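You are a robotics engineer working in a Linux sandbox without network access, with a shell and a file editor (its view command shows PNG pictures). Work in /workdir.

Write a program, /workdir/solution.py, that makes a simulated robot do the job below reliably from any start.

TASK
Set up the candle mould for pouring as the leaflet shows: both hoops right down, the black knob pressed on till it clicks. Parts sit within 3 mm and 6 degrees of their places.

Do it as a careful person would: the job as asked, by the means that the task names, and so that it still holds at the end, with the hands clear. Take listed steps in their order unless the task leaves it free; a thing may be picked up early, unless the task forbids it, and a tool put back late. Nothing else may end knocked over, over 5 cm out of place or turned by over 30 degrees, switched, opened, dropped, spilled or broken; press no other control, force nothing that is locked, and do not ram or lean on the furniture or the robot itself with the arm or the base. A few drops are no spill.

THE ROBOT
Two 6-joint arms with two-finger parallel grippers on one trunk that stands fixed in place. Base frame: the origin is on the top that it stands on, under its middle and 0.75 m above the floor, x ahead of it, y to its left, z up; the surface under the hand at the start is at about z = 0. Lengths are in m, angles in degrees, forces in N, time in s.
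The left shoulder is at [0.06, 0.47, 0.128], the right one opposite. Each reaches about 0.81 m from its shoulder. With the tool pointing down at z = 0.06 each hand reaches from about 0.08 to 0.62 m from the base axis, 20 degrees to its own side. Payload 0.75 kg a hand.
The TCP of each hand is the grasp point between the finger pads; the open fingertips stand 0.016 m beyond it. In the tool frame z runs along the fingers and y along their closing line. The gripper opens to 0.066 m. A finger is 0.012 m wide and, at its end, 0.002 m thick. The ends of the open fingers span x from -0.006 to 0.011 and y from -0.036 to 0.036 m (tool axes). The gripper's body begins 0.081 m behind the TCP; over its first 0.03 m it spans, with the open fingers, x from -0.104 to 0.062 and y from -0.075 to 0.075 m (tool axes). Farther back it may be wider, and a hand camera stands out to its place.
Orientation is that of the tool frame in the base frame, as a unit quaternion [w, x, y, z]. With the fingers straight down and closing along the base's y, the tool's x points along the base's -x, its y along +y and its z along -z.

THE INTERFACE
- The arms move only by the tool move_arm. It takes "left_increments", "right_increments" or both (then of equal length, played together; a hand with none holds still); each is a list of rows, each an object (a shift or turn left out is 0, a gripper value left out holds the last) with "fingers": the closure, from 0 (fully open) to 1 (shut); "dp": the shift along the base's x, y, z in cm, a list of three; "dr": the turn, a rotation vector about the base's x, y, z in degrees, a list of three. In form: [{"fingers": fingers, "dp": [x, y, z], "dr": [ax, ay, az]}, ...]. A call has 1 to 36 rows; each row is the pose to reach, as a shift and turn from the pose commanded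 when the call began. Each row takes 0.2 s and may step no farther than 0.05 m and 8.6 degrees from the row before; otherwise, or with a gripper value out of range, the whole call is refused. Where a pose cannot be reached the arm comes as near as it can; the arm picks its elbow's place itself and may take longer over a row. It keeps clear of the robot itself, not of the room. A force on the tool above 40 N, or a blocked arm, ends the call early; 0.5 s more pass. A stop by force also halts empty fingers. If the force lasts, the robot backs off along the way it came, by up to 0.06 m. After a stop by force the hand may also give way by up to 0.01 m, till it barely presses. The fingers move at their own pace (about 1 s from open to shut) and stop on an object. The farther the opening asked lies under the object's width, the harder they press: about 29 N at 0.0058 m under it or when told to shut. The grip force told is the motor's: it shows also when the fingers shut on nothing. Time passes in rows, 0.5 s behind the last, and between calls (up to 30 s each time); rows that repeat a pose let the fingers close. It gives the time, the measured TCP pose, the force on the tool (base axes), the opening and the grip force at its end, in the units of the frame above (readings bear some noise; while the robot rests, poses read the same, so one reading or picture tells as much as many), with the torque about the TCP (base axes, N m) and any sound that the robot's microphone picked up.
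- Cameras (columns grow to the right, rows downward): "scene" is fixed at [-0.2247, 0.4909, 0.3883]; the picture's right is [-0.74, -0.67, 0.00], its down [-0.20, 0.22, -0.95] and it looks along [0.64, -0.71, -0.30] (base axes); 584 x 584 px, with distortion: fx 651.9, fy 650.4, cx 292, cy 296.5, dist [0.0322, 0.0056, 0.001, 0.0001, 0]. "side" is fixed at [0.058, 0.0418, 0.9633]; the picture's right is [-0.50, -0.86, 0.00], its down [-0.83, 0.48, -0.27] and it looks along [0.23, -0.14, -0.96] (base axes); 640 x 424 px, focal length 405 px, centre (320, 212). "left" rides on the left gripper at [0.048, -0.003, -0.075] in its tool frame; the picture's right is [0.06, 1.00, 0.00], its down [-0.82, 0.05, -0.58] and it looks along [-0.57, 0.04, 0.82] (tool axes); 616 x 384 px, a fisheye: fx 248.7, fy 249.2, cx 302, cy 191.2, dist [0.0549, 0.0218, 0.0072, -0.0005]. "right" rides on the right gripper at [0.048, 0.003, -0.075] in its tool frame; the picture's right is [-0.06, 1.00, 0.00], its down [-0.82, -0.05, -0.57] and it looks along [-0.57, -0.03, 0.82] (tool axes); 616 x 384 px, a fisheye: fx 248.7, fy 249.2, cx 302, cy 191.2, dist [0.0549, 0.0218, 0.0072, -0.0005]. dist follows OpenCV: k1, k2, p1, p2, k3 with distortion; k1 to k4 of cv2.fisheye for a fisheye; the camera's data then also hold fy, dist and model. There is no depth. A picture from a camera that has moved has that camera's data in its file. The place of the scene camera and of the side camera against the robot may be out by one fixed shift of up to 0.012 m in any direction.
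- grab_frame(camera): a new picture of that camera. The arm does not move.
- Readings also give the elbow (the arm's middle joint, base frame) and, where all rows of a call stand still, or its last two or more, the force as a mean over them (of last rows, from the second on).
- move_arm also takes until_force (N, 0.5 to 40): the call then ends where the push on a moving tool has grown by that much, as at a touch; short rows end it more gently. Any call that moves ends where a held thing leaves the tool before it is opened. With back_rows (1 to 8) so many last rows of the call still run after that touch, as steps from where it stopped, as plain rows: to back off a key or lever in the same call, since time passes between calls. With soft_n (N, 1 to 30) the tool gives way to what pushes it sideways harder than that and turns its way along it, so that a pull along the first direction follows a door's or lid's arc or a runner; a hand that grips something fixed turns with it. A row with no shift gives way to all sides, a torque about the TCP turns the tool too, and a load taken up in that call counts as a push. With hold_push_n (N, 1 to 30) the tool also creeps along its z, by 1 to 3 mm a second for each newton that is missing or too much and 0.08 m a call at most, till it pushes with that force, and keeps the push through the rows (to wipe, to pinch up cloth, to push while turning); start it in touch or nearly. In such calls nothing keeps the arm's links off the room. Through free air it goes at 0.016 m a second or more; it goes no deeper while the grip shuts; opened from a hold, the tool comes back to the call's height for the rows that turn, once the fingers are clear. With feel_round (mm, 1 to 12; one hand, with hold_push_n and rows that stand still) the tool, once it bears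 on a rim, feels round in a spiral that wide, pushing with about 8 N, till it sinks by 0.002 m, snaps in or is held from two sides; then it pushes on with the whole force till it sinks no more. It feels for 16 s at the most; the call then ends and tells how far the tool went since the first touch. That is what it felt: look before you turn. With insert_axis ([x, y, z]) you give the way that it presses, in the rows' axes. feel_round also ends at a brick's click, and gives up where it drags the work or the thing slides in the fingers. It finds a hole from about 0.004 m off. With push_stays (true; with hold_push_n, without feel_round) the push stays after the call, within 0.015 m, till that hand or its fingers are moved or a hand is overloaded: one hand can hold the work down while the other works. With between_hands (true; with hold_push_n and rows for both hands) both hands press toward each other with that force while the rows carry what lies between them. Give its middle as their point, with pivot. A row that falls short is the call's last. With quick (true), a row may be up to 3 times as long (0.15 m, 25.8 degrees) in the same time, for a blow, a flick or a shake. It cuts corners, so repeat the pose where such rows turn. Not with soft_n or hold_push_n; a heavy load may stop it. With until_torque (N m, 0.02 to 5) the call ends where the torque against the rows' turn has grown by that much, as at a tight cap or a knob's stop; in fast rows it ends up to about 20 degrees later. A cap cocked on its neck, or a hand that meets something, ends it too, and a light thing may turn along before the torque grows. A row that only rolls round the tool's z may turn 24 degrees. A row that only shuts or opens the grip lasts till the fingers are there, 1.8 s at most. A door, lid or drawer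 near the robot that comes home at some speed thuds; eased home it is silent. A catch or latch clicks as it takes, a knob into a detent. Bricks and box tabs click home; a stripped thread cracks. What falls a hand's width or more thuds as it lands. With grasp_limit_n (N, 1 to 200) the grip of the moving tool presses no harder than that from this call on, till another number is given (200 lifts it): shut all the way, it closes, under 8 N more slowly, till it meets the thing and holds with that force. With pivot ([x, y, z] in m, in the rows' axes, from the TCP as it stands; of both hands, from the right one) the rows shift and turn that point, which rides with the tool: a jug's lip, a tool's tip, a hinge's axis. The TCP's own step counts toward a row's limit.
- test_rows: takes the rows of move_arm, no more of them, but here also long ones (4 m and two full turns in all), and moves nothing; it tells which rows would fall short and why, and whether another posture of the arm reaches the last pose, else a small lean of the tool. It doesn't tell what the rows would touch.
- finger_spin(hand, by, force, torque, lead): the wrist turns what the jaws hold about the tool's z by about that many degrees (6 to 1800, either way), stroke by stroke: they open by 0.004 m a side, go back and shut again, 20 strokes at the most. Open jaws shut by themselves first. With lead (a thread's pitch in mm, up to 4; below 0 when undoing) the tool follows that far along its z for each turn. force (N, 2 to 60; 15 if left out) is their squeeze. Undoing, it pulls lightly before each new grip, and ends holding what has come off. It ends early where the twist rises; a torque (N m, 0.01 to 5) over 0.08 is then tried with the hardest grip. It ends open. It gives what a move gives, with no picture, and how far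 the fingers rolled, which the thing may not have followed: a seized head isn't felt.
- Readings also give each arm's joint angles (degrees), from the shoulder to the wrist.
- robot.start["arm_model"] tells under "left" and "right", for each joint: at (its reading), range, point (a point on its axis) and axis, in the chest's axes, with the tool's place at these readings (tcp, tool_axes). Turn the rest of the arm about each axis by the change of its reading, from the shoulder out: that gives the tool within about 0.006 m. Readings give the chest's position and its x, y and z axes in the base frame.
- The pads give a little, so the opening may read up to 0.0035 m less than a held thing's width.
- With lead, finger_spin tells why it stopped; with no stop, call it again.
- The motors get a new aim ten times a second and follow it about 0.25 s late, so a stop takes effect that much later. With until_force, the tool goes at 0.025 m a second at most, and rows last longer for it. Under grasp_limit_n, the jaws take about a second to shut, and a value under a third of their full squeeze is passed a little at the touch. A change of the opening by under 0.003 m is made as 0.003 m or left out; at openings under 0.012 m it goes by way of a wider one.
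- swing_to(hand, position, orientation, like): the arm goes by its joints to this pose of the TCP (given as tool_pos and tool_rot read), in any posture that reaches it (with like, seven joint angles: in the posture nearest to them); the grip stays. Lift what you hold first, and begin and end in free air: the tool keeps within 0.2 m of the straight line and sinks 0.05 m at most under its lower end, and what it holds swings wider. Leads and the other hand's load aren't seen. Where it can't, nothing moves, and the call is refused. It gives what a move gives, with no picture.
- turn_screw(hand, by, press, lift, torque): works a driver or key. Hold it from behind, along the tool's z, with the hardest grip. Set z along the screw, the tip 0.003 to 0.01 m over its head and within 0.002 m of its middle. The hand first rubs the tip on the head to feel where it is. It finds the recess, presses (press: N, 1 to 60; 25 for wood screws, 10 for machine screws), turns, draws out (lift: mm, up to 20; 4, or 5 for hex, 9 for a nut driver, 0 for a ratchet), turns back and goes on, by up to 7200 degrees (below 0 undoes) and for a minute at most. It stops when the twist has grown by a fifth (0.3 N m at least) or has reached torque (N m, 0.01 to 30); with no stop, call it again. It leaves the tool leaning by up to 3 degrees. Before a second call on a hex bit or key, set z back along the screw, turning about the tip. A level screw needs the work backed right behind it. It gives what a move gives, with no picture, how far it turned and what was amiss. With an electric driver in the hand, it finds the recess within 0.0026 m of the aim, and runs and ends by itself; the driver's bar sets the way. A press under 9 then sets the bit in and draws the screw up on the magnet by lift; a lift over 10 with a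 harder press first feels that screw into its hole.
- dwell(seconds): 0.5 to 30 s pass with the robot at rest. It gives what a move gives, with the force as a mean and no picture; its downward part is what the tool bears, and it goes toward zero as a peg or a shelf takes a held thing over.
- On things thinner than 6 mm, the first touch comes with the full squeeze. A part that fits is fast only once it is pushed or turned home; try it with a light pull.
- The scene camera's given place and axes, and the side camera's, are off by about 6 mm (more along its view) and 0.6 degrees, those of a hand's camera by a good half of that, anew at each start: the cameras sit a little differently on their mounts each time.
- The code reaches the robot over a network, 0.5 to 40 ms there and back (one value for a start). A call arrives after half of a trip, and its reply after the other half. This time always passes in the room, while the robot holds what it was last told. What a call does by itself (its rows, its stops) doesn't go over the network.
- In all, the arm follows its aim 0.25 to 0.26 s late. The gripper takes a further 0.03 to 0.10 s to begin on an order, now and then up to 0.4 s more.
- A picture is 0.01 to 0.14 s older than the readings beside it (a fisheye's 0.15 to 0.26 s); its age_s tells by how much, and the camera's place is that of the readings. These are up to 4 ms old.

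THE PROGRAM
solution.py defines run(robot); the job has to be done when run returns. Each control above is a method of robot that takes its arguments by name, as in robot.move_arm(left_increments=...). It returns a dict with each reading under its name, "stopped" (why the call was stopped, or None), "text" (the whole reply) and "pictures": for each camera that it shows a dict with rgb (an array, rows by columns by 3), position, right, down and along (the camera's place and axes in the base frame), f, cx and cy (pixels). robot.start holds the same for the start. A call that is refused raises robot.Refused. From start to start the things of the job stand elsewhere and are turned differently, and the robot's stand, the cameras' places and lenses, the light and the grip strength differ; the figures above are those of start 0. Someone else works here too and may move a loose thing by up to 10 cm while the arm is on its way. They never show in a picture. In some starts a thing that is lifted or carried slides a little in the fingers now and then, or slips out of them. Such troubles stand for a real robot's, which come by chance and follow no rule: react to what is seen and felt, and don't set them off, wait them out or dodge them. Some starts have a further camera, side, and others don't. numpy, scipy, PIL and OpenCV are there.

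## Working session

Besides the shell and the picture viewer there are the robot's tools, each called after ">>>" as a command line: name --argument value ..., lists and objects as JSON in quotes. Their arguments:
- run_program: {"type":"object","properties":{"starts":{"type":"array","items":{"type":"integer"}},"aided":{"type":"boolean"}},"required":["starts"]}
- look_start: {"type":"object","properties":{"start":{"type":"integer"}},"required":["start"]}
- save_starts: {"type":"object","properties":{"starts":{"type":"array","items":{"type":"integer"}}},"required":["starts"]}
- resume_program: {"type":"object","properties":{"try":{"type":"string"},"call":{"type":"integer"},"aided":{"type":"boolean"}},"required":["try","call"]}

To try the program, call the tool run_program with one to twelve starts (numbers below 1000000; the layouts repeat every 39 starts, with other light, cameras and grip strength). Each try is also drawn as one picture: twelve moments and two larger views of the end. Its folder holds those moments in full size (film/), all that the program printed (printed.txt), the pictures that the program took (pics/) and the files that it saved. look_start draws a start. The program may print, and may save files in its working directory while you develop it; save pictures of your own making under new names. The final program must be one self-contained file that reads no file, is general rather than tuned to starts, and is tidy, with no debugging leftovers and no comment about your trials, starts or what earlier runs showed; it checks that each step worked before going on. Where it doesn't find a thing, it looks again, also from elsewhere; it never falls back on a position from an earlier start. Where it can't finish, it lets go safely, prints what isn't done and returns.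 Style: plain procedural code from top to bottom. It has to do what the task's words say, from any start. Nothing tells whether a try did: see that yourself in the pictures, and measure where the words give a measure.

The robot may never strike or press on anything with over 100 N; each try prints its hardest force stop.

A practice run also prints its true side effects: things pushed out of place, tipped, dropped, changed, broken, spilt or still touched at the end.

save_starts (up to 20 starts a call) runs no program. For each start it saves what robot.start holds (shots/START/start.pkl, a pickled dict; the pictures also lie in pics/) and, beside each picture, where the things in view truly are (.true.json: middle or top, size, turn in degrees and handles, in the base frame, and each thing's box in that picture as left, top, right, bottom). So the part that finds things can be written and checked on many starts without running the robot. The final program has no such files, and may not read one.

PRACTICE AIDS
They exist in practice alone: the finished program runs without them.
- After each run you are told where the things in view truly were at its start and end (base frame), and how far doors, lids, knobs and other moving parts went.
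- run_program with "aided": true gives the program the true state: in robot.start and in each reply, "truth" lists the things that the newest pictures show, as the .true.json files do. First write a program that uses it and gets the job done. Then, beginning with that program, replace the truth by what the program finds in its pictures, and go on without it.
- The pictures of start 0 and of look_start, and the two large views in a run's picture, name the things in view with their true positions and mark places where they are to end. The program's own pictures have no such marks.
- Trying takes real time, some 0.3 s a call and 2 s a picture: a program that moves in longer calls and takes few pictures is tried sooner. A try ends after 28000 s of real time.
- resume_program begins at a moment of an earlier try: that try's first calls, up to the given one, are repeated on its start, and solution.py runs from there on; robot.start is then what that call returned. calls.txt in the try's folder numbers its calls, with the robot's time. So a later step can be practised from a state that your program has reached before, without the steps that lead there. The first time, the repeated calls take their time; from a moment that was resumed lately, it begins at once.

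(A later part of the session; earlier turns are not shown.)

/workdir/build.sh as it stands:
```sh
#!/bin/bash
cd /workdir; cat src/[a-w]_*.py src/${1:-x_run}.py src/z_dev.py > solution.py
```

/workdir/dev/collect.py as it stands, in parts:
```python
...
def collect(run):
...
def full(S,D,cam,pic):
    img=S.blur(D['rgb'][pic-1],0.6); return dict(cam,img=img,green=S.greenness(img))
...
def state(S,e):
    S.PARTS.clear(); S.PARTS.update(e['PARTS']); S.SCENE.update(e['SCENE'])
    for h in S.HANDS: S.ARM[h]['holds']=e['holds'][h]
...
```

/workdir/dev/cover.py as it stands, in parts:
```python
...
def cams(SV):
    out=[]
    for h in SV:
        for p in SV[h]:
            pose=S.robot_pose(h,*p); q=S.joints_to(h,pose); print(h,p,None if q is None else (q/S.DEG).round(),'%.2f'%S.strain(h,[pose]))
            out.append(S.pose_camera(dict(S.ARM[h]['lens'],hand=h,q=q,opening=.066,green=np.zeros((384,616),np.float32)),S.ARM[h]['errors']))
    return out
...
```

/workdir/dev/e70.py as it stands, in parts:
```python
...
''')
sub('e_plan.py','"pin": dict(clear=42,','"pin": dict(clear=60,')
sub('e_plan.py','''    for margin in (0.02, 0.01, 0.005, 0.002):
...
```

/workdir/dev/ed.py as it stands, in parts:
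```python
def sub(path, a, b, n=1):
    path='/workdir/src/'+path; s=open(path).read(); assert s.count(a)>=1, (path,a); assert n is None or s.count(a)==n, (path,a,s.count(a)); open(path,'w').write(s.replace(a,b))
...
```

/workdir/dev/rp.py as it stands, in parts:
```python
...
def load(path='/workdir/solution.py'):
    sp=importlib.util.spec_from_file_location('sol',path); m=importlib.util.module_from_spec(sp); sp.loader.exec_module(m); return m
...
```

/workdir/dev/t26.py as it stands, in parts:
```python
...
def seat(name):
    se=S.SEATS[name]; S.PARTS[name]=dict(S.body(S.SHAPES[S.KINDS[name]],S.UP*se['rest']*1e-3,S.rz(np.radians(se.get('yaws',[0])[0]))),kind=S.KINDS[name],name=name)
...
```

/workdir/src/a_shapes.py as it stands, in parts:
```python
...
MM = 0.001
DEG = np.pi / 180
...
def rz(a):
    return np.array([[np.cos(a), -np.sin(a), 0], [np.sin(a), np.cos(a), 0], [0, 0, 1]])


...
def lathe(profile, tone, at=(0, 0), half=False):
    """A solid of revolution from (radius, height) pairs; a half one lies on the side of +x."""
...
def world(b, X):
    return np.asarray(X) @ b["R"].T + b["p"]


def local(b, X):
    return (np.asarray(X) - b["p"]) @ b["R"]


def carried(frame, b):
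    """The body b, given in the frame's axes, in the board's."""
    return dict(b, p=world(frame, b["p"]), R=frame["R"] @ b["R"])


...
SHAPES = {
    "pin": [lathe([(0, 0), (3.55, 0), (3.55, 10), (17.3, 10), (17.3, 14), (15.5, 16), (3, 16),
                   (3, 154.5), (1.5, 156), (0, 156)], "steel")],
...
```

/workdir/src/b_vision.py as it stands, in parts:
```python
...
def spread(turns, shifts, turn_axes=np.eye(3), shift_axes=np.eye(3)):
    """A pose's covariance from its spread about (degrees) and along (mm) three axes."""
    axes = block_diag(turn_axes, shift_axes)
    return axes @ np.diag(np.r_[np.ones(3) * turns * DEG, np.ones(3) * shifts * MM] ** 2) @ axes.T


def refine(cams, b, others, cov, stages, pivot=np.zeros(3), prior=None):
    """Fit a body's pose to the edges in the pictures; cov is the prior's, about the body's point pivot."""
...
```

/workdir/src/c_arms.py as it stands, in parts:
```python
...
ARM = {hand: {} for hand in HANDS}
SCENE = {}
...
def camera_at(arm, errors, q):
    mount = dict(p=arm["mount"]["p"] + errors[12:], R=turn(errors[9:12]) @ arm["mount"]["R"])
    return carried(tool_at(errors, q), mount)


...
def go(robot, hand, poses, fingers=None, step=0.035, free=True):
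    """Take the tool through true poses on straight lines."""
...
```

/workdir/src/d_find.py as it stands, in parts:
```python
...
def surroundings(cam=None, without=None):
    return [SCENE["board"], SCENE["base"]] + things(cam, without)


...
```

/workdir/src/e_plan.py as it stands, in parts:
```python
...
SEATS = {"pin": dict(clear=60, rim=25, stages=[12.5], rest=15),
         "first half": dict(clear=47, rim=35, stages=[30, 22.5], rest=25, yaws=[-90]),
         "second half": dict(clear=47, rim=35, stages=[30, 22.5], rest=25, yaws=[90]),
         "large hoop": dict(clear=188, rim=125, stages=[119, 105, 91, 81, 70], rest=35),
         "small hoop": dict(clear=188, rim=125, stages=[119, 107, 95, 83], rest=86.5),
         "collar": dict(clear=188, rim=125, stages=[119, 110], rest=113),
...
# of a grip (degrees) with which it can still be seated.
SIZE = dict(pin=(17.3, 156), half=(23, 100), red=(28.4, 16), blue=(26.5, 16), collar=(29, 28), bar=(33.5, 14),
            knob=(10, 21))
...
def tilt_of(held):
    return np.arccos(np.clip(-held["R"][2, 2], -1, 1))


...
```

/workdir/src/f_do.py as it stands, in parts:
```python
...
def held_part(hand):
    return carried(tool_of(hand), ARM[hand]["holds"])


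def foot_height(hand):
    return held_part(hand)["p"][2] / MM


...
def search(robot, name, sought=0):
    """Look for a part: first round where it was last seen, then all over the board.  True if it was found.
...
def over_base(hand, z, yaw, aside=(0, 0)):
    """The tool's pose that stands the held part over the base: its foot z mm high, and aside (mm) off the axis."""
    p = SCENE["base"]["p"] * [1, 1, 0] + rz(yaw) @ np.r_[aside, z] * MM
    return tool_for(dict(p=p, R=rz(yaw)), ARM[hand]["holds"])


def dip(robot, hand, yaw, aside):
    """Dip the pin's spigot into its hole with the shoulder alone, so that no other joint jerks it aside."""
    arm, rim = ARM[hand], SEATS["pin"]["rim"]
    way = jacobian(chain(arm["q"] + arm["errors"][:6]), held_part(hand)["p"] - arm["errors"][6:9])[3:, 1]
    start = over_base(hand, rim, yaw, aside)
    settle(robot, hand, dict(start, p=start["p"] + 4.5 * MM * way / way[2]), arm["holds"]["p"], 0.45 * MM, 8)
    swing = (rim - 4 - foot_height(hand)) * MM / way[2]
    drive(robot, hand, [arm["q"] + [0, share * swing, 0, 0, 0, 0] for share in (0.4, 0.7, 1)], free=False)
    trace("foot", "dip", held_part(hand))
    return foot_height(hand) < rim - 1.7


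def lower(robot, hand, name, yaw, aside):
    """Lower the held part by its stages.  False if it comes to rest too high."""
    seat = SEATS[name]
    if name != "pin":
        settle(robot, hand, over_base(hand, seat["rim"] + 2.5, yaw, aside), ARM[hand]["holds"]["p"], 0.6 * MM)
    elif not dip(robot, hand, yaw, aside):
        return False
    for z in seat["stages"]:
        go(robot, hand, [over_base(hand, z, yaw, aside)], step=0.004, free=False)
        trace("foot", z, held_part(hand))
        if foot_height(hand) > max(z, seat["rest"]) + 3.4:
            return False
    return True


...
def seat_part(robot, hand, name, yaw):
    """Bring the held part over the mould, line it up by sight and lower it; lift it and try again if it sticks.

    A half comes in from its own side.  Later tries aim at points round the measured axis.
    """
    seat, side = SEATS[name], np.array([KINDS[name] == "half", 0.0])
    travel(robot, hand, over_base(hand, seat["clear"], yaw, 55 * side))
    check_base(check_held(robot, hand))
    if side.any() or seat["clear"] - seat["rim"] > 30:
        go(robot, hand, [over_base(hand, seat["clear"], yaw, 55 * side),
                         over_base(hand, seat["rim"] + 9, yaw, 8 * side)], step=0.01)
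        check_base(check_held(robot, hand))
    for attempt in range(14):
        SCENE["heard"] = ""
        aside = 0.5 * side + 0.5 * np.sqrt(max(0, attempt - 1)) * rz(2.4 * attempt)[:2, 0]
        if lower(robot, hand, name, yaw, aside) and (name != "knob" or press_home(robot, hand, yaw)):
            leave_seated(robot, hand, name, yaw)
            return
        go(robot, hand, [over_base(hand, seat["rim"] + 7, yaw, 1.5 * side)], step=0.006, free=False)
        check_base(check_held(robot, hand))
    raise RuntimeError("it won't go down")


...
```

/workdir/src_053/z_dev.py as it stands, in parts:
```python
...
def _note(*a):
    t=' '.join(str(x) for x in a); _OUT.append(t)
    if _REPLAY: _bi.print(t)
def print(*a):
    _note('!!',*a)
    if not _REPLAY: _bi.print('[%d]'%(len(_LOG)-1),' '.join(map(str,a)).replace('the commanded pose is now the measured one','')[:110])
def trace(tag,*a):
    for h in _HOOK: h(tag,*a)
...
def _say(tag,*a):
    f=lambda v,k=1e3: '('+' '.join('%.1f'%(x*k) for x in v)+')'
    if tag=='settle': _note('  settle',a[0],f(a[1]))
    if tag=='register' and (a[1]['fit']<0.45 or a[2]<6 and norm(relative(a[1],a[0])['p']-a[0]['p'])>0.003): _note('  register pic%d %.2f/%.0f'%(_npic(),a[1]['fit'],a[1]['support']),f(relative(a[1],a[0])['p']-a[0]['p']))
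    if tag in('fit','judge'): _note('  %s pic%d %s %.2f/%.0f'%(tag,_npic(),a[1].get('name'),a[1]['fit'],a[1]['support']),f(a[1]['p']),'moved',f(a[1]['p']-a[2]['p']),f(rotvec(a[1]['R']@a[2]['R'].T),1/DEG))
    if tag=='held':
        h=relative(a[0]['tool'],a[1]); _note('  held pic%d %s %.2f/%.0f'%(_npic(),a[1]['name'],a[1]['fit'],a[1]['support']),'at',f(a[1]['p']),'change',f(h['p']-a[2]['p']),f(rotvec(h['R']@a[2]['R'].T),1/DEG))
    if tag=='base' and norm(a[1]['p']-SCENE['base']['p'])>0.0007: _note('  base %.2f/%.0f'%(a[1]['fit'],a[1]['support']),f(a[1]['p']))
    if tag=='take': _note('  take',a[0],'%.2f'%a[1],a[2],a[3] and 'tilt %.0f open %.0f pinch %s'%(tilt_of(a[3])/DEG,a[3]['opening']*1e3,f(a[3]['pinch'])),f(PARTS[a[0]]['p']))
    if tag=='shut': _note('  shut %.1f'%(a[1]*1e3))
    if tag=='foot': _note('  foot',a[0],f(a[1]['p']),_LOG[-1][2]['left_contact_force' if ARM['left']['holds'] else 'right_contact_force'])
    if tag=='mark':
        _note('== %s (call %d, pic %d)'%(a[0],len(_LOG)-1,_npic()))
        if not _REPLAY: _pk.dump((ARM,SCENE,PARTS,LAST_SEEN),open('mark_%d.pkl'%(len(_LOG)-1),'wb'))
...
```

>>> run_program --starts '[645,648,650,659,166,208,60,182,657]'

```text
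start 645: the program ran to its end; ended at 159 s after 64 calls; force stops 0; side effects: none; picture: runs/058_start645/film.png
truly, at the start (base frame, m): wick pin middle [0.487, 0.025, 0.087], turned -35.0 degrees; mould half middle [0.224, -0.123, 0.059], turned -169.0 degrees; mould half middle [0.33, 0.165, 0.059], turned -107.0 degrees; large hoop middle [0.229, -0.237, 0.017], turned 154.0 degrees; small hoop middle [0.26, -0.363, 0.017], turned 131.0 degrees; pouring collar middle [0.468, -0.178, 0.023], turned 101.0 degrees; centring bar middle [0.466, -0.374, 0.016], turned -145.0 degrees; wick knob middle [0.453, 0.186, 0.02], turned -25.0 degrees; mould base middle [0.365, -0.115, 0.022], turned -90.0 degrees; mould kit board middle [0.385, -0.115, 0.011], turned -90.0 degrees; mould leaflet middle [0.67, -0.115, 0.133], turned -90.0 degrees
truly, at the end (base frame, m): wick pin middle [0.365, -0.114, 0.093], turned -31.0 degrees; mould half middle [0.224, -0.123, 0.059], turned -169.0 degrees; mould half middle [0.33, 0.165, 0.059], turned -107.0 degrees; large hoop middle [0.229, -0.237, 0.017], turned 154.0 degrees; small hoop middle [0.26, -0.363, 0.017], turned 131.0 degrees; pouring collar middle [0.468, -0.178, 0.023], turned 101.0 degrees; centring bar middle [0.466, -0.374, 0.016], turned -145.0 degrees; wick knob middle [0.453, 0.186, 0.02], turned -25.0 degrees; tea towel middle [0.421, 0.5, 0.003], its own corners [[0.536, 0.667, 0.001], [0.531, 0.665, 0.003], [0.532, 0.659, 0.004], [0.532, 0.654, 0.006]], 26% lying open
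[64] The mould is set up.

start 648: the program ran to its end; ended at 164 s after 62 calls; force stops 0; side effects: none; picture: runs/058_start648/film.png
truly, at the start (base frame, m): wick pin middle [0.433, 0.088, 0.087], turned 95.0 degrees; mould half middle [0.272, -0.063, 0.059], turned -3.0 degrees; mould half middle [0.281, 0.12, 0.059], turned -177.0 degrees; large hoop middle [0.238, -0.16, 0.017], turned 8.0 degrees; small hoop middle [0.259, -0.346, 0.017], turned 59.0 degrees; pouring collar middle [0.517, 0.045, 0.023], turned -9.0 degrees; centring bar middle [0.445, -0.432, 0.016], turned 135.0 degrees; wick knob middle [0.437, 0.156, 0.02], turned -86.0 degrees; mould base middle [0.365, -0.115, 0.022], turned -90.0 degrees; mould kit board middle [0.385, -0.115, 0.011], turned -90.0 degrees; mould leaflet middle [0.67, -0.115, 0.133], turned -90.0 degrees; thumb nut middle [0.515, -0.345, 0.667], turned -90.0 degrees; thumb nut middle [0.515, -0.4, 0.667], turned -90.0 degrees
truly, at the end (base frame, m): wick pin middle [0.365, -0.115, 0.093], turned 85.0 degrees; mould half middle [0.272, -0.063, 0.059], turned -3.0 degrees; mould half middle [0.281, 0.12, 0.059], turned -177.0 degrees; large hoop middle [0.238, -0.16, 0.017], turned 8.0 degrees; small hoop middle [0.259, -0.346, 0.017], turned 59.0 degrees; pouring collar middle [0.517, 0.045, 0.023], turned -9.0 degrees; centring bar middle [0.445, -0.432, 0.016], turned 135.0 degrees; wick knob middle [0.437, 0.156, 0.02], turned -86.0 degrees; tea towel middle [0.422, 0.5, 0.003], its own corners [[0.536, 0.667, 0.001], [0.531, 0.665, 0.003], [0.532, 0.658, 0.004], [0.532, 0.654, 0.006]], 26% lying open
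[62] The mould is set up.

start 650: the program ran to its end; ended at 254 s after 122 calls; force stops 0; side effects: none; picture: runs/058_start650/film.png
truly, at the start (base frame, m): wick pin middle [0.516, 0.001, 0.087], turned -110.0 degrees; mould half middle [0.276, -0.022, 0.059], turned 122.0 degrees; mould half middle [0.271, 0.037, 0.059], turned -154.0 degrees; large hoop middle [0.225, -0.25, 0.017], turned 162.0 degrees; small hoop middle [0.235, -0.34, 0.017], turned 88.0 degrees; pouring collar middle [0.463, -0.26, 0.023], turned 66.0 degrees; centring bar middle [0.458, -0.358, 0.016], turned -40.0 degrees; wick knob middle [0.444, 0.189, 0.02], turned 149.0 degrees; tea towel middle [0.422, 0.5, 0.003], its own corners [[0.536, 0.667, 0.001], [0.531, 0.665, 0.003], [0.532, 0.658, 0.004], [0.532, 0.654, 0.006]], 26% lying open; mould base middle [0.365, -0.115, 0.022], turned -90.0 degrees; mould kit board middle [0.385, -0.115, 0.011], turned -90.0 degrees; mould leaflet middle [0.668, -0.148, 0.133], turned -90.0 degrees
truly, at the end (base frame, m): wick pin middle [0.365, -0.115, 0.093], turned -118.0 degrees; mould half middle [0.276, -0.022, 0.059], turned 122.0 degrees; mould half middle [0.271, 0.037, 0.059], turned -154.0 degrees; large hoop middle [0.225, -0.25, 0.017], turned 162.0 degrees; small hoop middle [0.235, -0.34, 0.017], turned 88.0 degrees; pouring collar middle [0.463, -0.26, 0.023], turned 66.0 degrees; centring bar middle [0.458, -0.358, 0.016], turned -40.0 degrees; wick knob middle [0.444, 0.189, 0.02], turned 150.0 degrees; tea towel middle [0.422, 0.5, 0.003], its own corners [[0.536, 0.667, 0.001], [0.531, 0.665, 0.003], [0.532, 0.658, 0.004], [0.532, 0.654, 0.006]], 26% lying open
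[122] The mould is set up.

start 659: the program ran to its end; ended at 166 s after 72 calls; force stops 0; side effects: none; picture: runs/058_start659/film.png
truly, at the start (base frame, m): wick pin middle [0.485, -0.016, 0.087], turned 8.0 degrees; mould half middle [0.328, 0.061, 0.059], turned -93.0 degrees; mould half middle [0.256, -0.072, 0.059], turned 92.0 degrees; large hoop middle [0.307, -0.303, 0.017], turned -112.0 degrees; small hoop middle [0.302, -0.424, 0.017], turned -27.0 degrees; pouring collar middle [0.484, -0.106, 0.023], turned 50.0 degrees; centring bar middle [0.467, -0.392, 0.016], turned -125.0 degrees; wick knob middle [0.387, 0.122, 0.02], turned -81.0 degrees; tea towel middle [0.422, 0.5, 0.003], its own corners [[0.536, 0.667, 0.001], [0.531, 0.665, 0.003], [0.532, 0.658, 0.004], [0.532, 0.654, 0.006]], 26% lying open; mould base middle [0.365, -0.115, 0.022], turned -90.0 degrees; mould kit board middle [0.385, -0.115, 0.011], turned -90.0 degrees
truly, at the end (base frame, m): wick pin middle [0.365, -0.115, 0.093], turned 4.0 degrees; mould half middle [0.328, 0.061, 0.059], turned -93.0 degrees; mould half middle [0.256, -0.072, 0.059], turned 92.0 degrees; large hoop middle [0.307, -0.303, 0.017], turned -112.0 degrees; small hoop middle [0.302, -0.424, 0.017], turned -27.0 degrees; pouring collar middle [0.484, -0.106, 0.023], turned 50.0 degrees; centring bar middle [0.467, -0.392, 0.016], turned -125.0 degrees; wick knob middle [0.387, 0.122, 0.02], turned -81.0 degrees; tea towel middle [0.422, 0.5, 0.003], its own corners [[0.536, 0.667, 0.001], [0.531, 0.665, 0.003], [0.532, 0.658, 0.004], [0.532, 0.654, 0.006]], 26% lying open
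[72] The mould is set up.

start 166: the program ran to its end; ended at 152 s after 55 calls; force stops 0; side effects: none; picture: runs/058_start166/film.png
truly, at the start (base frame, m): wick pin middle [0.36, 0.107, 0.087], turned 40.0 degrees; mould half middle [0.267, 0.096, 0.059], turned 179.0 degrees; mould half middle [0.26, -0.17, 0.059], turned -138.0 degrees; large hoop middle [0.247, -0.251, 0.017], turned -62.0 degrees; small hoop middle [0.319, -0.396, 0.017], turned -42.0 degrees; pouring collar middle [0.504, -0.294, 0.023], turned -173.0 degrees; centring bar middle [0.487, -0.407, 0.016], turned -19.0 degrees; wick knob middle [0.429, 0.167, 0.02], turned 11.0 degrees; tea towel middle [0.422, 0.5, 0.003], its own corners [[0.536, 0.667, 0.001], [0.531, 0.665, 0.003], [0.532, 0.658, 0.004], [0.532, 0.654, 0.006]], 26% lying open; mould base middle [0.365, -0.115, 0.022], turned -90.0 degrees; mould kit board middle [0.385, -0.115, 0.011], turned -90.0 degrees; ball finial middle [0.46, -0.16, 0.672], turned -90.0 degrees
truly, at the end (base frame, m): wick pin middle [0.365, -0.115, 0.093], turned 28.0 degrees; mould half middle [0.267, 0.096, 0.059], turned 179.0 degrees; mould half middle [0.26, -0.17, 0.059], turned -138.0 degrees; large hoop middle [0.247, -0.251, 0.017], turned -62.0 degrees; small hoop middle [0.319, -0.396, 0.017], turned -42.0 degrees; pouring collar middle [0.504, -0.294, 0.023], turned -173.0 degrees; centring bar middle [0.487, -0.407, 0.016], turned -19.0 degrees; wick knob middle [0.429, 0.167, 0.02], turned 12.0 degrees; tea towel middle [0.422, 0.5, 0.003], its own corners [[0.536, 0.667, 0.001], [0.531, 0.665, 0.003], [0.532, 0.658, 0.004], [0.532, 0.654, 0.006]], 26% lying open
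[55] The mould is set up.

start 208: the program ran to its end; ended at 970 s after 556 calls; force stops 0; side effects: none; picture: runs/058_start208/film.png
truly, at the start (base frame, m): wick pin middle [0.469, 0.062, 0.087], turned -19.0 degrees; mould half middle [0.233, -0.15, 0.059], turned 95.0 degrees; mould half middle [0.227, -0.083, 0.059], turned 172.0 degrees; large hoop middle [0.265, -0.219, 0.017], turned -70.0 degrees; small hoop middle [0.243, -0.337, 0.017], turned 145.0 degrees; pouring collar middle [0.477, -0.087, 0.023], turned 91.0 degrees; centring bar middle [0.416, -0.433, 0.016], turned 93.0 degrees; wick knob middle [0.371, 0.206, 0.02], turned 87.0 degrees; tea towel middle [0.421, 0.5, 0.003], its own corners [[0.536, 0.667, 0.001], [0.531, 0.665, 0.003], [0.532, 0.659, 0.004], [0.532, 0.654, 0.006]], 26% lying open; mould base middle [0.365, -0.115, 0.022], turned -90.0 degrees
truly, at the end (base frame, m): wick pin middle [0.366, -0.114, 0.093], turned 62.0 degrees; mould half middle [0.233, -0.15, 0.059], turned 95.0 degrees; mould half middle [0.228, -0.083, 0.059], turned 172.0 degrees; large hoop middle [0.265, -0.219, 0.017], turned -70.0 degrees; small hoop middle [0.243, -0.337, 0.017], turned 145.0 degrees; pouring collar middle [0.477, -0.087, 0.023], turned 91.0 degrees; centring bar middle [0.416, -0.433, 0.016], turned 93.0 degrees; wick knob middle [0.371, 0.206, 0.02], turned 87.0 degrees; tea towel middle [0.421, 0.5, 0.003], its own corners [[0.536, 0.667, 0.001], [0.531, 0.665, 0.003], [0.532, 0.659, 0.004], [0.532, 0.654, 0.006]], 26% lying open
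[109] pin: the right hand can't reach [-0.006 -0.005  0.098]
[223] pin: it won't go down
[357] pin: it won't go down
[490] pin: it won't go down
[556] The mould is set up.

start 60: the program ran to its end; ended at 219 s after 106 calls; force stops 0; side effects: none; picture: runs/058_start60/film.png
truly, at the start (base frame, m): wick pin middle [0.487, 0.025, 0.087], turned -35.0 degrees; mould half middle [0.224, -0.123, 0.059], turned -169.0 degrees; mould half middle [0.33, 0.165, 0.059], turned -107.0 degrees; large hoop middle [0.229, -0.237, 0.017], turned 154.0 degrees; small hoop middle [0.26, -0.363, 0.017], turned 131.0 degrees; pouring collar middle [0.468, -0.178, 0.023], turned 101.0 degrees; centring bar middle [0.466, -0.374, 0.016], turned -145.0 degrees; wick knob middle [0.453, 0.186, 0.02], turned -25.0 degrees; mould base middle [0.365, -0.115, 0.022], turned -90.0 degrees; mould kit board middle [0.385, -0.115, 0.011], turned -90.0 degrees; mould leaflet middle [0.67, -0.115, 0.133], turned -90.0 degrees
truly, at the end (base frame, m): wick pin middle [0.365, -0.114, 0.093], turned -32.0 degrees; mould half middle [0.224, -0.123, 0.059], turned -169.0 degrees; mould half middle [0.33, 0.165, 0.059], turned -107.0 degrees; large hoop middle [0.229, -0.237, 0.017], turned 154.0 degrees; small hoop middle [0.26, -0.363, 0.017], turned 131.0 degrees; pouring collar middle [0.468, -0.178, 0.023], turned 101.0 degrees; centring bar middle [0.466, -0.374, 0.016], turned -145.0 degrees; wick knob middle [0.453, 0.186, 0.02], turned -25.0 degrees; tea towel middle [0.421, 0.5, 0.003], its own corners [[0.536, 0.667, 0.001], [0.531, 0.665, 0.003], [0.532, 0.659, 0.004], [0.532, 0.654, 0.006]], 26% lying open
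[106] The mould is set up.

start 182: the program ran to its end; ended at 368 s after 185 calls; force stops 0; side effects: none; picture: runs/058_start182/film.png
truly, at the start (base frame, m): wick pin middle [0.516, 0.001, 0.087], turned -110.0 degrees; mould half middle [0.276, -0.022, 0.059], turned 122.0 degrees; mould half middle [0.271, 0.037, 0.059], turned -154.0 degrees; large hoop middle [0.225, -0.25, 0.017], turned 162.0 degrees; small hoop middle [0.235, -0.34, 0.017], turned 88.0 degrees; pouring collar middle [0.463, -0.26, 0.023], turned 66.0 degrees; centring bar middle [0.458, -0.358, 0.016], turned -40.0 degrees; wick knob middle [0.444, 0.189, 0.02], turned 150.0 degrees; tea towel middle [0.421, 0.5, 0.003], its own corners [[0.536, 0.667, 0.001], [0.531, 0.665, 0.003], [0.532, 0.659, 0.004], [0.532, 0.654, 0.006]], 26% lying open; mould base middle [0.365, -0.115, 0.022], turned -90.0 degrees; mould kit board middle [0.385, -0.115, 0.011], turned -90.0 degrees; mould leaflet middle [0.668, -0.148, 0.133], turned -90.0 degrees
truly, at the end (base frame, m): wick pin middle [0.366, -0.115, 0.093], turned -14.0 degrees; mould half middle [0.276, -0.022, 0.059], turned 122.0 degrees; mould half middle [0.271, 0.037, 0.059], turned -154.0 degrees; large hoop middle [0.225, -0.25, 0.017], turned 162.0 degrees; small hoop middle [0.235, -0.34, 0.017], turned 88.0 degrees; pouring collar middle [0.463, -0.26, 0.023], turned 66.0 degrees; centring bar middle [0.458, -0.358, 0.016], turned -40.0 degrees; wick knob middle [0.444, 0.189, 0.02], turned 150.0 degrees; tea towel middle [0.421, 0.5, 0.003], its own corners [[0.536, 0.667, 0.001], [0.531, 0.665, 0.003], [0.532, 0.659, 0.004], [0.532, 0.654, 0.006]], 26% lying open
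[164] pin: it won't go down
[185] The mould is set up.

start 657: the program ran to its end; ended at 130 s after 46 calls; force stops 0; side effects: none; picture: runs/058_start657/film.png
truly, at the start (base frame, m): wick pin middle [0.483, -0.155, 0.087], turned 139.0 degrees; mould half middle [0.232, 0.012, 0.059], turned -144.0 degrees; mould half middle [0.299, 0.028, 0.059], turned 19.0 degrees; large hoop middle [0.256, -0.248, 0.017], turned -160.0 degrees; small hoop middle [0.247, -0.396, 0.017], turned 161.0 degrees; pouring collar middle [0.514, -0.249, 0.023], turned -84.0 degrees; centring bar middle [0.374, -0.445, 0.016], turned -137.0 degrees; wick knob middle [0.468, 0.122, 0.02], turned -114.0 degrees; tea towel middle [0.422, 0.45, 0.003], its own corners [[0.536, 0.617, 0.001], [0.531, 0.615, 0.003], [0.532, 0.609, 0.004], [0.532, 0.604, 0.006]], 26% lying open; mould base middle [0.365, -0.165, 0.022], turned -90.0 degrees
truly, at the end (base frame, m): wick pin middle [0.365, -0.164, 0.093], turned 140.0 degrees; mould half middle [0.232, 0.012, 0.059], turned -144.0 degrees; mould half middle [0.299, 0.028, 0.059], turned 19.0 degrees; large hoop middle [0.256, -0.248, 0.017], turned -160.0 degrees; small hoop middle [0.247, -0.396, 0.017], turned 161.0 degrees; pouring collar middle [0.514, -0.249, 0.023], turned -84.0 degrees; centring bar middle [0.374, -0.445, 0.016], turned -137.0 degrees; wick knob middle [0.468, 0.122, 0.02], turned -114.0 degrees; tea towel middle [0.422, 0.45, 0.003], its own corners [[0.536, 0.617, 0.001], [0.531, 0.615, 0.003], [0.532, 0.609, 0.004], [0.532, 0.604, 0.006]], 26% lying open; mould base middle [0.365, -0.165, 0.022], turned -90.0 degrees; mould kit board middle [0.385, -0.165, 0.011],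 turned -90.0 degrees
[46] The mould is set up.
```

```bash
cd /workdir; for r in 208 182 650 60 659; do echo "#### $r"; python3 - $r <<'EOF'
import sys,re
L=open(f'runs/058_start{sys.argv[1]}/notes.txt').read().split('\n'); out=[]; h=s=''
for l in L:
    if 'held' in l: h=re.sub(r'held |pin | at \(.*?\)|change ','',l).strip()
    elif 'settle' in l: s=l.split()[1]
    elif 'foot' in l: out.append(f'{h} s{s} '+l.strip().split(' [')[0]); h=''
    elif '!!' in l or 'take' in l: out.append(l[:80])
print('\n'.join(out[:14]+(['...']+out[14:-6][3::6]+['...']+out[-6:] if len(out)>20 else out[14:])))
EOF
done
```

```text
#### 208
  take pin 1.68 right tilt 30 open 34 pinch (0.0 0.0 82.1) (103.9 177.0 9.1)
pic15 0.58/173 (0.3 -0.0 -0.8) (0.0 0.9 -0.0) s6 foot dip (0.8 2.0 27.7)
pic16 0.58/179 (1.3 0.0 -1.0) (-0.0 1.2 0.0) s2 foot dip (2.0 2.8 27.7)
pic17 0.49/149 (0.5 -0.1 -3.6) (0.0 3.1 -0.0) s7 foot dip (5.1 3.2 30.3)
pic18 0.53/160 (4.2 -0.2 0.5) (0.1 0.4 -0.2) s7 foot dip (3.3 4.1 27.1)
pic19 0.51/158 (0.3 0.1 -3.4) (-0.1 3.6 0.1) s7 foot dip (1.2 3.1 29.3)
pic20 0.54/170 (1.3 0.2 -2.2) (-0.1 2.0 0.1) s7 foot dip (5.6 2.5 30.1)
pic21 0.54/172 (2.0 -0.5 -2.1) (0.2 1.9 -0.3) s7 foot dip (3.8 3.9 30.1)
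pic22 0.51/161 (2.0 0.3 -2.1) (-0.1 1.9 0.2) s4 foot dip (-1.4 -0.6 22.1)
!! pin: the right hand can't reach [-0.006 -0.005  0.098]
pic24 0.60/192 (0.0 0.1 -0.4) (-0.0 0.2 -0.0) s1 foot dip (1.2 -0.5 22.8)
 s1 foot 12.5 (1.4 0.9 20.3)
pic25 0.61/188 (0.6 0.3 -0.8) (-0.1 0.7 0.2) s4 foot dip (1.2 1.6 29.5)
pic26 0.61/189 (0.1 -0.3 -0.1) (0.1 0.1 -0.2) s5 foot dip (0.9 -0.8 21.5)
...
 s4 foot 12.5 (0.3 0.9 20.1)
pic32 0.57/164 (1.2 0.2 -1.4) (-0.1 0.8 0.1) s7 foot dip (-0.7 1.7 29.7)
pic36 0.56/151 (-0.2 -0.4 -1.3) (0.1 0.7 -0.3) s7 foot dip (2.0 -1.2 23.0)
pic42 0.56/150 (-0.1 -0.0 0.2) (0.0 -0.1 -0.0) s7 foot dip (-0.2 0.8 24.0)
pic48 0.55/153 (0.5 0.4 0.0) (-0.1 -0.3 0.3) s7 foot dip (0.7 0.1 23.8)
!! pin: it won't go down
pic61 0.57/152 (0.3 -0.3 -0.5) (0.1 0.5 -0.3) s3 foot dip (0.4 0.9 24.2)
pic67 0.56/150 (0.4 -0.8 -1.0) (0.2 0.7 -0.6) s7 foot dip (-0.9 1.6 24.2)
...
pic74 0.79/166 (0.0 -0.0 0.0) (0.0 -0.1 -0.0) s7 foot dip (1.8 0.6 25.2)
pic75 0.80/167 (0.1 0.1 -0.0) (-0.0 0.0 0.1) s7 foot dip (0.2 0.4 24.0)
pic76 0.80/169 (0.0 -0.1 -0.1) (0.0 -0.2 -0.1) s6 foot dip (0.2 0.0 24.0)
pic77 0.79/166 (-0.1 -0.1 -0.3) (0.0 0.3 -0.0) s3 foot dip (-0.1 0.3 21.7)
 s3 foot 12.5 (-0.2 2.1 16.2)
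!! The mould is set up.
#### 182
  take pin 1.34 right tilt 30 open 34 pinch (0.0 0.0 82.1) (151.8 116.6 9.0)
pic15 0.48/139 (0.0 0.0 -0.4) (-0.0 0.3 0.0) s2 foot dip (2.1 2.6 27.4)
pic16 0.51/150 (1.3 0.4 -0.7) (-0.2 0.9 0.2) s7 foot dip (2.9 1.5 27.2)
pic17 0.42/123 (0.3 -0.0 -1.7) (-0.0 2.3 -0.0) s7 foot dip (-0.7 -1.1 20.6)
 s7 foot 12.5 (3.4 3.6 18.5)
pic18 0.54/162 (5.3 -0.2 -3.0) (0.1 2.8 -0.2) s7 foot dip (3.3 3.3 27.5)
pic19 0.48/149 (0.0 -0.1 -2.5) (-0.0 2.9 0.0) s7 foot dip (1.9 3.5 29.6)
pic20 0.53/166 (3.7 0.0 -0.5) (0.0 0.1 -0.0) s7 foot dip (2.2 2.8 27.4)
pic21 0.52/156 (1.2 0.2 -1.3) (-0.1 1.3 0.1) s7 foot dip (1.1 2.7 27.4)
pic22 0.50/156 (1.5 0.3 -1.6) (-0.1 1.5 0.2) s4 foot dip (1.3 0.0 27.6)
pic23 0.53/160 (0.9 -0.4 -0.7) (0.2 0.7 -0.3) s5 foot dip (2.1 2.6 27.2)
pic24 0.55/163 (1.0 0.3 -1.3) (-0.1 1.3 0.2) s4 foot dip (-0.0 1.6 27.2)
pic25 0.55/161 (-0.1 0.2 0.1) (-0.1 -0.1 0.1) s3 foot dip (2.3 0.9 27.4)
pic26 0.54/158 (0.4 -0.1 -0.1) (0.0 0.3 -0.1) s7 foot dip (1.4 2.9 27.1)
pic27 0.54/155 (0.6 0.1 -0.7) (-0.0 0.6 0.1) s3 foot dip (1.0 1.3 27.0)
pic28 0.56/157 (0.4 -0.4 -0.5) (0.1 0.4 -0.3) s7 foot dip (3.6 0.8 27.5)
!! pin: it won't go down
pic31 0.58/164 (0.1 0.0 -0.8) (0.0 0.6 -0.0) s5 foot dip (1.4 -1.9 21.8)
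 s5 foot 12.5 (2.5 -0.1 17.0)
!! The mould is set up.
#### 650
  take pin 1.30 right tilt 30 open 34 pinch (0.0 0.0 82.1) (151.3 115.8 9.1)
pic15 0.70/209 (0.2 0.1 -0.4) (-0.1 0.6 0.1) s7 foot dip (1.9 1.2 26.8)
pic16 0.70/212 (0.6 -0.2 -0.5) (0.1 0.5 -0.1) s5 foot dip (0.9 0.7 27.2)
pic17 0.72/212 (0.6 0.3 -0.5) (-0.1 0.4 0.1) s7 foot dip (1.8 2.3 27.0)
pic18 0.71/207 (0.5 0.1 -0.2) (-0.1 0.5 0.1) s7 foot dip (2.0 1.9 26.8)
pic19 0.69/204 (-0.0 -0.2 -0.0) (0.1 -0.1 -0.1) s6 foot dip (1.7 1.0 26.9)
pic20 0.66/200 (0.9 -0.1 -0.5) (0.1 0.6 -0.1) s5 foot dip (3.2 -0.3 27.1)
pic21 0.71/217 (0.8 -0.2 -0.3) (0.1 0.6 -0.1) s6 foot dip (1.3 1.5 26.8)
pic22 0.70/212 (0.6 -0.2 -0.5) (0.1 0.5 -0.1) s7 foot dip (-1.4 -2.2 22.9)
 s7 foot 12.5 (1.7 1.0 17.1)
!! The mould is set up.
#### 60
  take pin 1.08 right tilt 30 open 34 pinch (0.0 0.0 82.1) (122.2 140.3 8.9)
pic15 0.63/184 (0.1 -0.1 -0.4) (0.0 0.3 -0.0) s7 foot dip (1.5 0.7 27.1)
pic16 0.64/196 (1.7 -0.4 -0.8) (0.2 1.2 -0.2) s4 foot dip (1.5 1.5 26.9)
pic17 0.63/198 (1.4 0.5 -0.9) (-0.3 1.1 0.3) s7 foot dip (3.5 -0.8 26.8)
pic18 0.65/198 (1.4 -0.3 -1.0) (0.2 1.1 -0.2) s2 foot dip (1.7 1.7 26.9)
pic19 0.61/194 (0.7 -0.0 -0.4) (0.0 0.5 -0.0) s5 foot dip (-0.3 -0.6 25.4)
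pic20 0.63/196 (0.5 0.0 -0.3) (-0.0 0.4 0.0) s4 foot dip (2.8 0.6 26.9)
pic21 0.65/205 (0.7 -0.1 -0.6) (0.1 0.6 -0.1) s7 foot dip (1.2 2.1 26.8)
pic22 0.63/200 (-0.0 0.3 0.0) (-0.2 -0.0 0.2) s1 foot dip (-0.8 -1.8 22.2)
 s1 foot 12.5 (1.6 1.4 16.9)
!! The mould is set up.
#### 659
  take pin 1.10 right tilt 30 open 34 pinch (0.0 0.0 82.1) (119.7 99.0 9.0)
pic15 0.63/185 (0.2 0.1 -0.4) (-0.1 0.4 0.1) s7 foot dip (1.3 2.6 27.2)
pic16 0.64/190 (1.5 -0.0 -1.0) (0.0 1.2 -0.0) s7 foot dip (2.8 3.6 26.9)
pic17 0.64/186 (1.9 -0.1 -1.3) (0.0 1.7 -0.1) s5 foot dip (0.4 0.4 20.6)
 s5 foot 12.5 (2.1 2.0 17.2)
!! The mould is set up.
```

```bash
cd /workdir/dev; python3 - <<'EOF'
import glob,re,json,numpy as np,collections
f=glob.glob('/workdir/shots/0/pics/*.true.json')[0]; T=json.load(open(f)); T=T if isinstance(T,list) else T.get('things',T)
print([t for t in T if t['name']=='wick pin'])
rest=collections.defaultdict(list); first=collections.defaultdict(list)
for f in sorted(glob.glob('/workdir/runs/*/notes.txt')):
    run=f.split('/')[-2]
    if int(run[:3])<19: continue
    L=open(f).read().split('\n'); tilt=None; n=0; ch=np.zeros(3)
    for i,l in enumerate(L):
        m=re.search(r'take pin \S+ (\w+) tilt (\d+)',l)
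        if m: tilt=int(m[2]); n=0; ch=np.zeros(3)
        if 'held' in l and ' pin ' in l and n==0: ch+=[float(x) for x in re.search(r'change \((.*?)\)',l)[1].split()]
        if 'foot dip' in l:
            n+=1
            if n==1: first[tilt].append(ch.copy())
        if 'foot 12.5' in l and n==1: rest[tilt].append((float(re.search(r'\((.*?)\)',l)[1].split()[2]),ch[2]))
for t in sorted(k for k in rest if k is not None):
    a=np.array(rest[t]); print(t,len(a),'rest',np.percentile(a[:,0],[10,50,90]).round(1),'rest+dz',np.percentile(a[:,0]+a[:,1]*np.cos(np.radians(t)),[10,50,90]).round(1),'first change',np.median(first[t],0).round(1))
EOF
```

```text
[{'name': 'wick pin', 'centre': [0.486, -0.127, 0.087], 'size': [0.035, 0.035, 0.156], 'yaw': 5.0, 'tilt': 0, 'foot_top_z': [0.009, 0.165], 'box': [286, 109, 300, 146]}]
0 19 rest [14.4 15.9 16.7] rest+dz [13.7 15.6 16.2] first change [ 0.  -0.4 -0.3]
10 31 rest [15.7 15.9 16.3] rest+dz [15.4 15.7 16.2] first change [ 0.1 -0.1 -0.2]
20 39 rest [16.  16.3 16.9] rest+dz [15.6 16.1 16.7] first change [ 0.2 -0.1 -0.1]
30 14 rest [16.4 17.2 18.2] rest+dz [14.7 15.8 17.1] first change [ 0.6 -0.2 -2. ]
40 18 rest [15.8 16.8 17.5] rest+dz [14.9 15.6 18.3] first change [ 0.3  0.1 -1.2]
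60 3 rest [15.6 15.6 15.8] rest+dz [15.7 15.8 17. ] first change [0.1 0.1 0.3]
70 7 rest [14.5 15.1 15.4] rest+dz [14.6 15.1 15.5] first change [-0.2  0.1 -0.1]
80 6 rest [14.8 15.  15.4] rest+dz [14.6 14.9 15.3] first change [ 0.6  0.1 -0.8]
```

```bash
cd /workdir/dev; cat > t70.py <<'EOF'
from collect import *
import glob,collections
from multiprocessing import Pool
S=load(); S._HOOK[:]=[]; MM,DEG=S.MM,S.DEG
V=[(17.3,15.5),(17.5,15.5),(17.5,15.8),(17.5,16.2)]
def shape(r,t): return [S.lathe([(0,0),(3.55,0),(3.55,10),(r,10),(r,14),(t,16),(3,16),(3,154.5),(1.5,156),(0,156)],"steel")]
def one(run):
    D=collect(run); es=[e for e in D['events'] if e['tag']=='held' and e['was']['kind']=='pin'][:1]; out=[]
    for e in es:
        state(S,e); cam=full(S,D,e['cam'],e['pic']); tool=cam['tool']; row=[]
        for v in V:
            part=S.carried(tool,dict(e['was'],solids=shape(*v))); b=part; pad=S.world(tool,S.PAD); o=S.surroundings(cam,'pin')
            for _ in range(3): b=S.refine([cam],b,o,S.spread([1.5,3,2],[2,.7,2],tool['R'],tool['R']),S.FINE,S.local(b,pad))
            row.append(((b['p']-part['p'])[2]*1e3,b['fit']))
        out.append((run,round(S.tilt_of(e['was'])/DEG/10)*10,row))
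    return out
if __name__=='__main__':
    runs=sorted(set([f.split('/')[-2] for f in glob.glob('/workdir/runs/*/cams.pkl') if int(f.split('/')[-2][:3])>=22]+['058_start%d'%n for n in(645,648,659,166,657,60)]))
    with Pool(2) as p: R=sum(p.map(one,runs),[])
    for t in sorted(set(r[1] for r in R)):
        a=np.array([r[2] for r in R if r[1]==t]); print(t,len(a),'dz',np.median(a[...,0],0),'fit',np.median(a[...,1],0))
    for r in R:
        if r[1] in(30,40): print(r[0],np.array(r[2])[:,0].round(1))
EOF
export OMP_NUM_THREADS=1 OPENBLAS_NUM_THREADS=1; time timeout 570 python3 t70.py 2>&1 | tail -30
```

```text
0 8 dz [ 0.24  0.12  0.04 -0.14] fit [0.58 0.59 0.59 0.55]
10 10 dz [ 0.19  0.16 -0.01 -0.11] fit [0.57 0.6  0.58 0.51]
20 13 dz [ 0.01 -0.02 -0.01 -0.16] fit [0.6  0.61 0.59 0.54]
30 13 dz [1.75 1.15 0.81 0.53] fit [0.61 0.63 0.63 0.57]
40 8 dz [ 0.79 -0.15 -0.58 -0.67] fit [0.63 0.6  0.57 0.55]
60 1 dz [-0.99 -1.26 -1.54 -1.73] fit [0.61 0.63 0.6  0.54]
70 2 dz [0.48 0.37 0.17 0.03] fit [0.73 0.74 0.71 0.68]
80 1 dz [ 0.56 -0.1   0.16  0.97] fit [0.5  0.35 0.41 0.57]
022_start85 [ 1.   0.1 -0.2 -0.6]
022_start88 [1.7 1.5 0.6 0.3]
022_start91 [1.8 0.7 0.3 0.1]
025_start141 [5.  3.8 3.5 3.1]
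025_start143 [1.5 1.2 1.3 1.5]
027_start163 [ 0.6 -0.2 -0.5 -0.8]
027_start164 [2.5 1.9 1.2 0.8]
027_start166 [ 0.7 -0.5 -0.6 -0.6]
029_start182 [1.8 1.2 1.7 2.6]
030_start163 [ 0.  -0.8 -1.2 -1.7]
030_start191 [-0.4 -1.2 -1.5 -0.8]
030_start194 [ 0.9 -1.2 -0.6  1.4]
056_start632 [2.8 2.4 2.4 2.4]
056_start648 [2.3 2.1 1.3 0.8]
057_start659 [2.3 1.3 0.8 0.3]
057_start662 [ 0.4 -0.1 -0.8 -1.6]
058_start166 [2.6 2.3 1.3 1.2]
058_start60 [1.2 0.9 0.9 0.9]
058_start645 [-3.7 -3.3 -3.3 -3.3]
058_start648 [0.9 0.6 0.7 0.4]
058_start659 [1.7 0.7 0.6 0.5]
real	3m16.102s
user	3m19.141s
sys	0m3.398s
```

```bash
cd /workdir/dev; python3 - <<'EOF'
from ed import *
sub('a_shapes.py','(17.3, 10), (17.3, 14), (15.5, 16)','(17.5, 10), (17.5, 14), (15.7, 16)')
sub('e_plan.py','pin=(17.3, 156)','pin=(17.5, 156)')
sub('f_do.py','4.5 * MM * way / way[2]','4 * MM * way / way[2]')
sub('f_do.py','''def lower(robot''','''def misjudged(hand, yaw):
    """How far aside (mm) to aim a pin that met the base too high: it is farther from the camera than it looks."""
    arm, high = ARM[hand], foot_height(hand) - SEATS["pin"]["rim"]
    sight = (held_part(hand)["p"] - camera_at(arm, arm["errors"], arm["q"])["p"]) @ rz(yaw)
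    return np.interp(high, [0, 5, 7], [0, 5, 0]) * sight[:2] * sight[2] / (sight[2] ** 2 + 0.1 * sight @ sight)


def lower(robot''')
sub('f_do.py','''    for attempt in range(14):
        SCENE["heard"] = ""
        aside = 0.5 * side + 0.5 * np.sqrt''','''    aim = 0.5 * side
    for attempt in range(14):
        SCENE["heard"] = ""
        aside = aim + 0.5 * np.sqrt''')
sub('f_do.py','''            return
        go(robot, hand, [over_base(hand, seat["rim"] + 7''','''            return
        if name == "pin":
            aim = misjudged(hand, yaw)
            trace("aim", aim)
        go(robot, hand, [over_base(hand, seat["rim"] + 7''')
sub('z_dev.py',"    if tag=='shut'","    if tag=='aim': _note('  aim',f(a[0],1))\n    if tag=='shut'")
EOF
cd ..; ./build.sh y_pin; sed -n '/^def seat_part/,/^def yaw_of/p' src/f_do.py; cat > dev/dips.py <<'EOF'
import sys,re,glob
for f in sorted(glob.glob(f'/workdir/runs/{sys.argv[1]}_*/notes.txt')):
    L=open(f).read().split('\n'); out=[]
    for i,l in enumerate(L):
        m=re.search(r'take pin \S+ (\w+) tilt (\d+)',l)
        if m: out.append('T'+m[2])
        if 'foot dip' in l: out.append('HIT' if 'foot 12.5' in L[i+1] else re.search(r'\((.*?)\)',l)[1].split()[2])
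        if 'foot 12.5' in l: out.append('@'+re.search(r'\((.*?)\)',l)[1].split()[2])
    print(f.split('/')[-2],' '.join(out))
EOF
```

```text
def seat_part(robot, hand, name, yaw):
    """Bring the held part over the mould, line it up by sight and lower it; lift it and try again if it sticks.

    A half comes in from its own side.  Later tries aim at points round the measured axis.
    """
    seat, side = SEATS[name], np.array([KINDS[name] == "half", 0.0])
    travel(robot, hand, over_base(hand, seat["clear"], yaw, 55 * side))
    check_base(check_held(robot, hand))
    if side.any() or seat["clear"] - seat["rim"] > 30:
        go(robot, hand, [over_base(hand, seat["clear"], yaw, 55 * side),
                         over_base(hand, seat["rim"] + 9, yaw, 8 * side)], step=0.01)
        check_base(check_held(robot, hand))
    aim = 0.5 * side
    for attempt in range(14):
        SCENE["heard"] = ""
        aside = aim + 0.5 * np.sqrt(max(0, attempt - 1)) * rz(2.4 * attempt)[:2, 0]
        if lower(robot, hand, name, yaw, aside) and (name != "knob" or press_home(robot, hand, yaw)):
            leave_seated(robot, hand, name, yaw)
            return
        if name == "pin":
            aim = misjudged(hand, yaw)
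            trace("aim", aim)
        go(robot, hand, [over_base(hand, seat["rim"] + 7, yaw, 1.5 * side)], step=0.006, free=False)
        check_base(check_held(robot, hand))
    raise RuntimeError("it won't go down")


def yaw_of(part):
```

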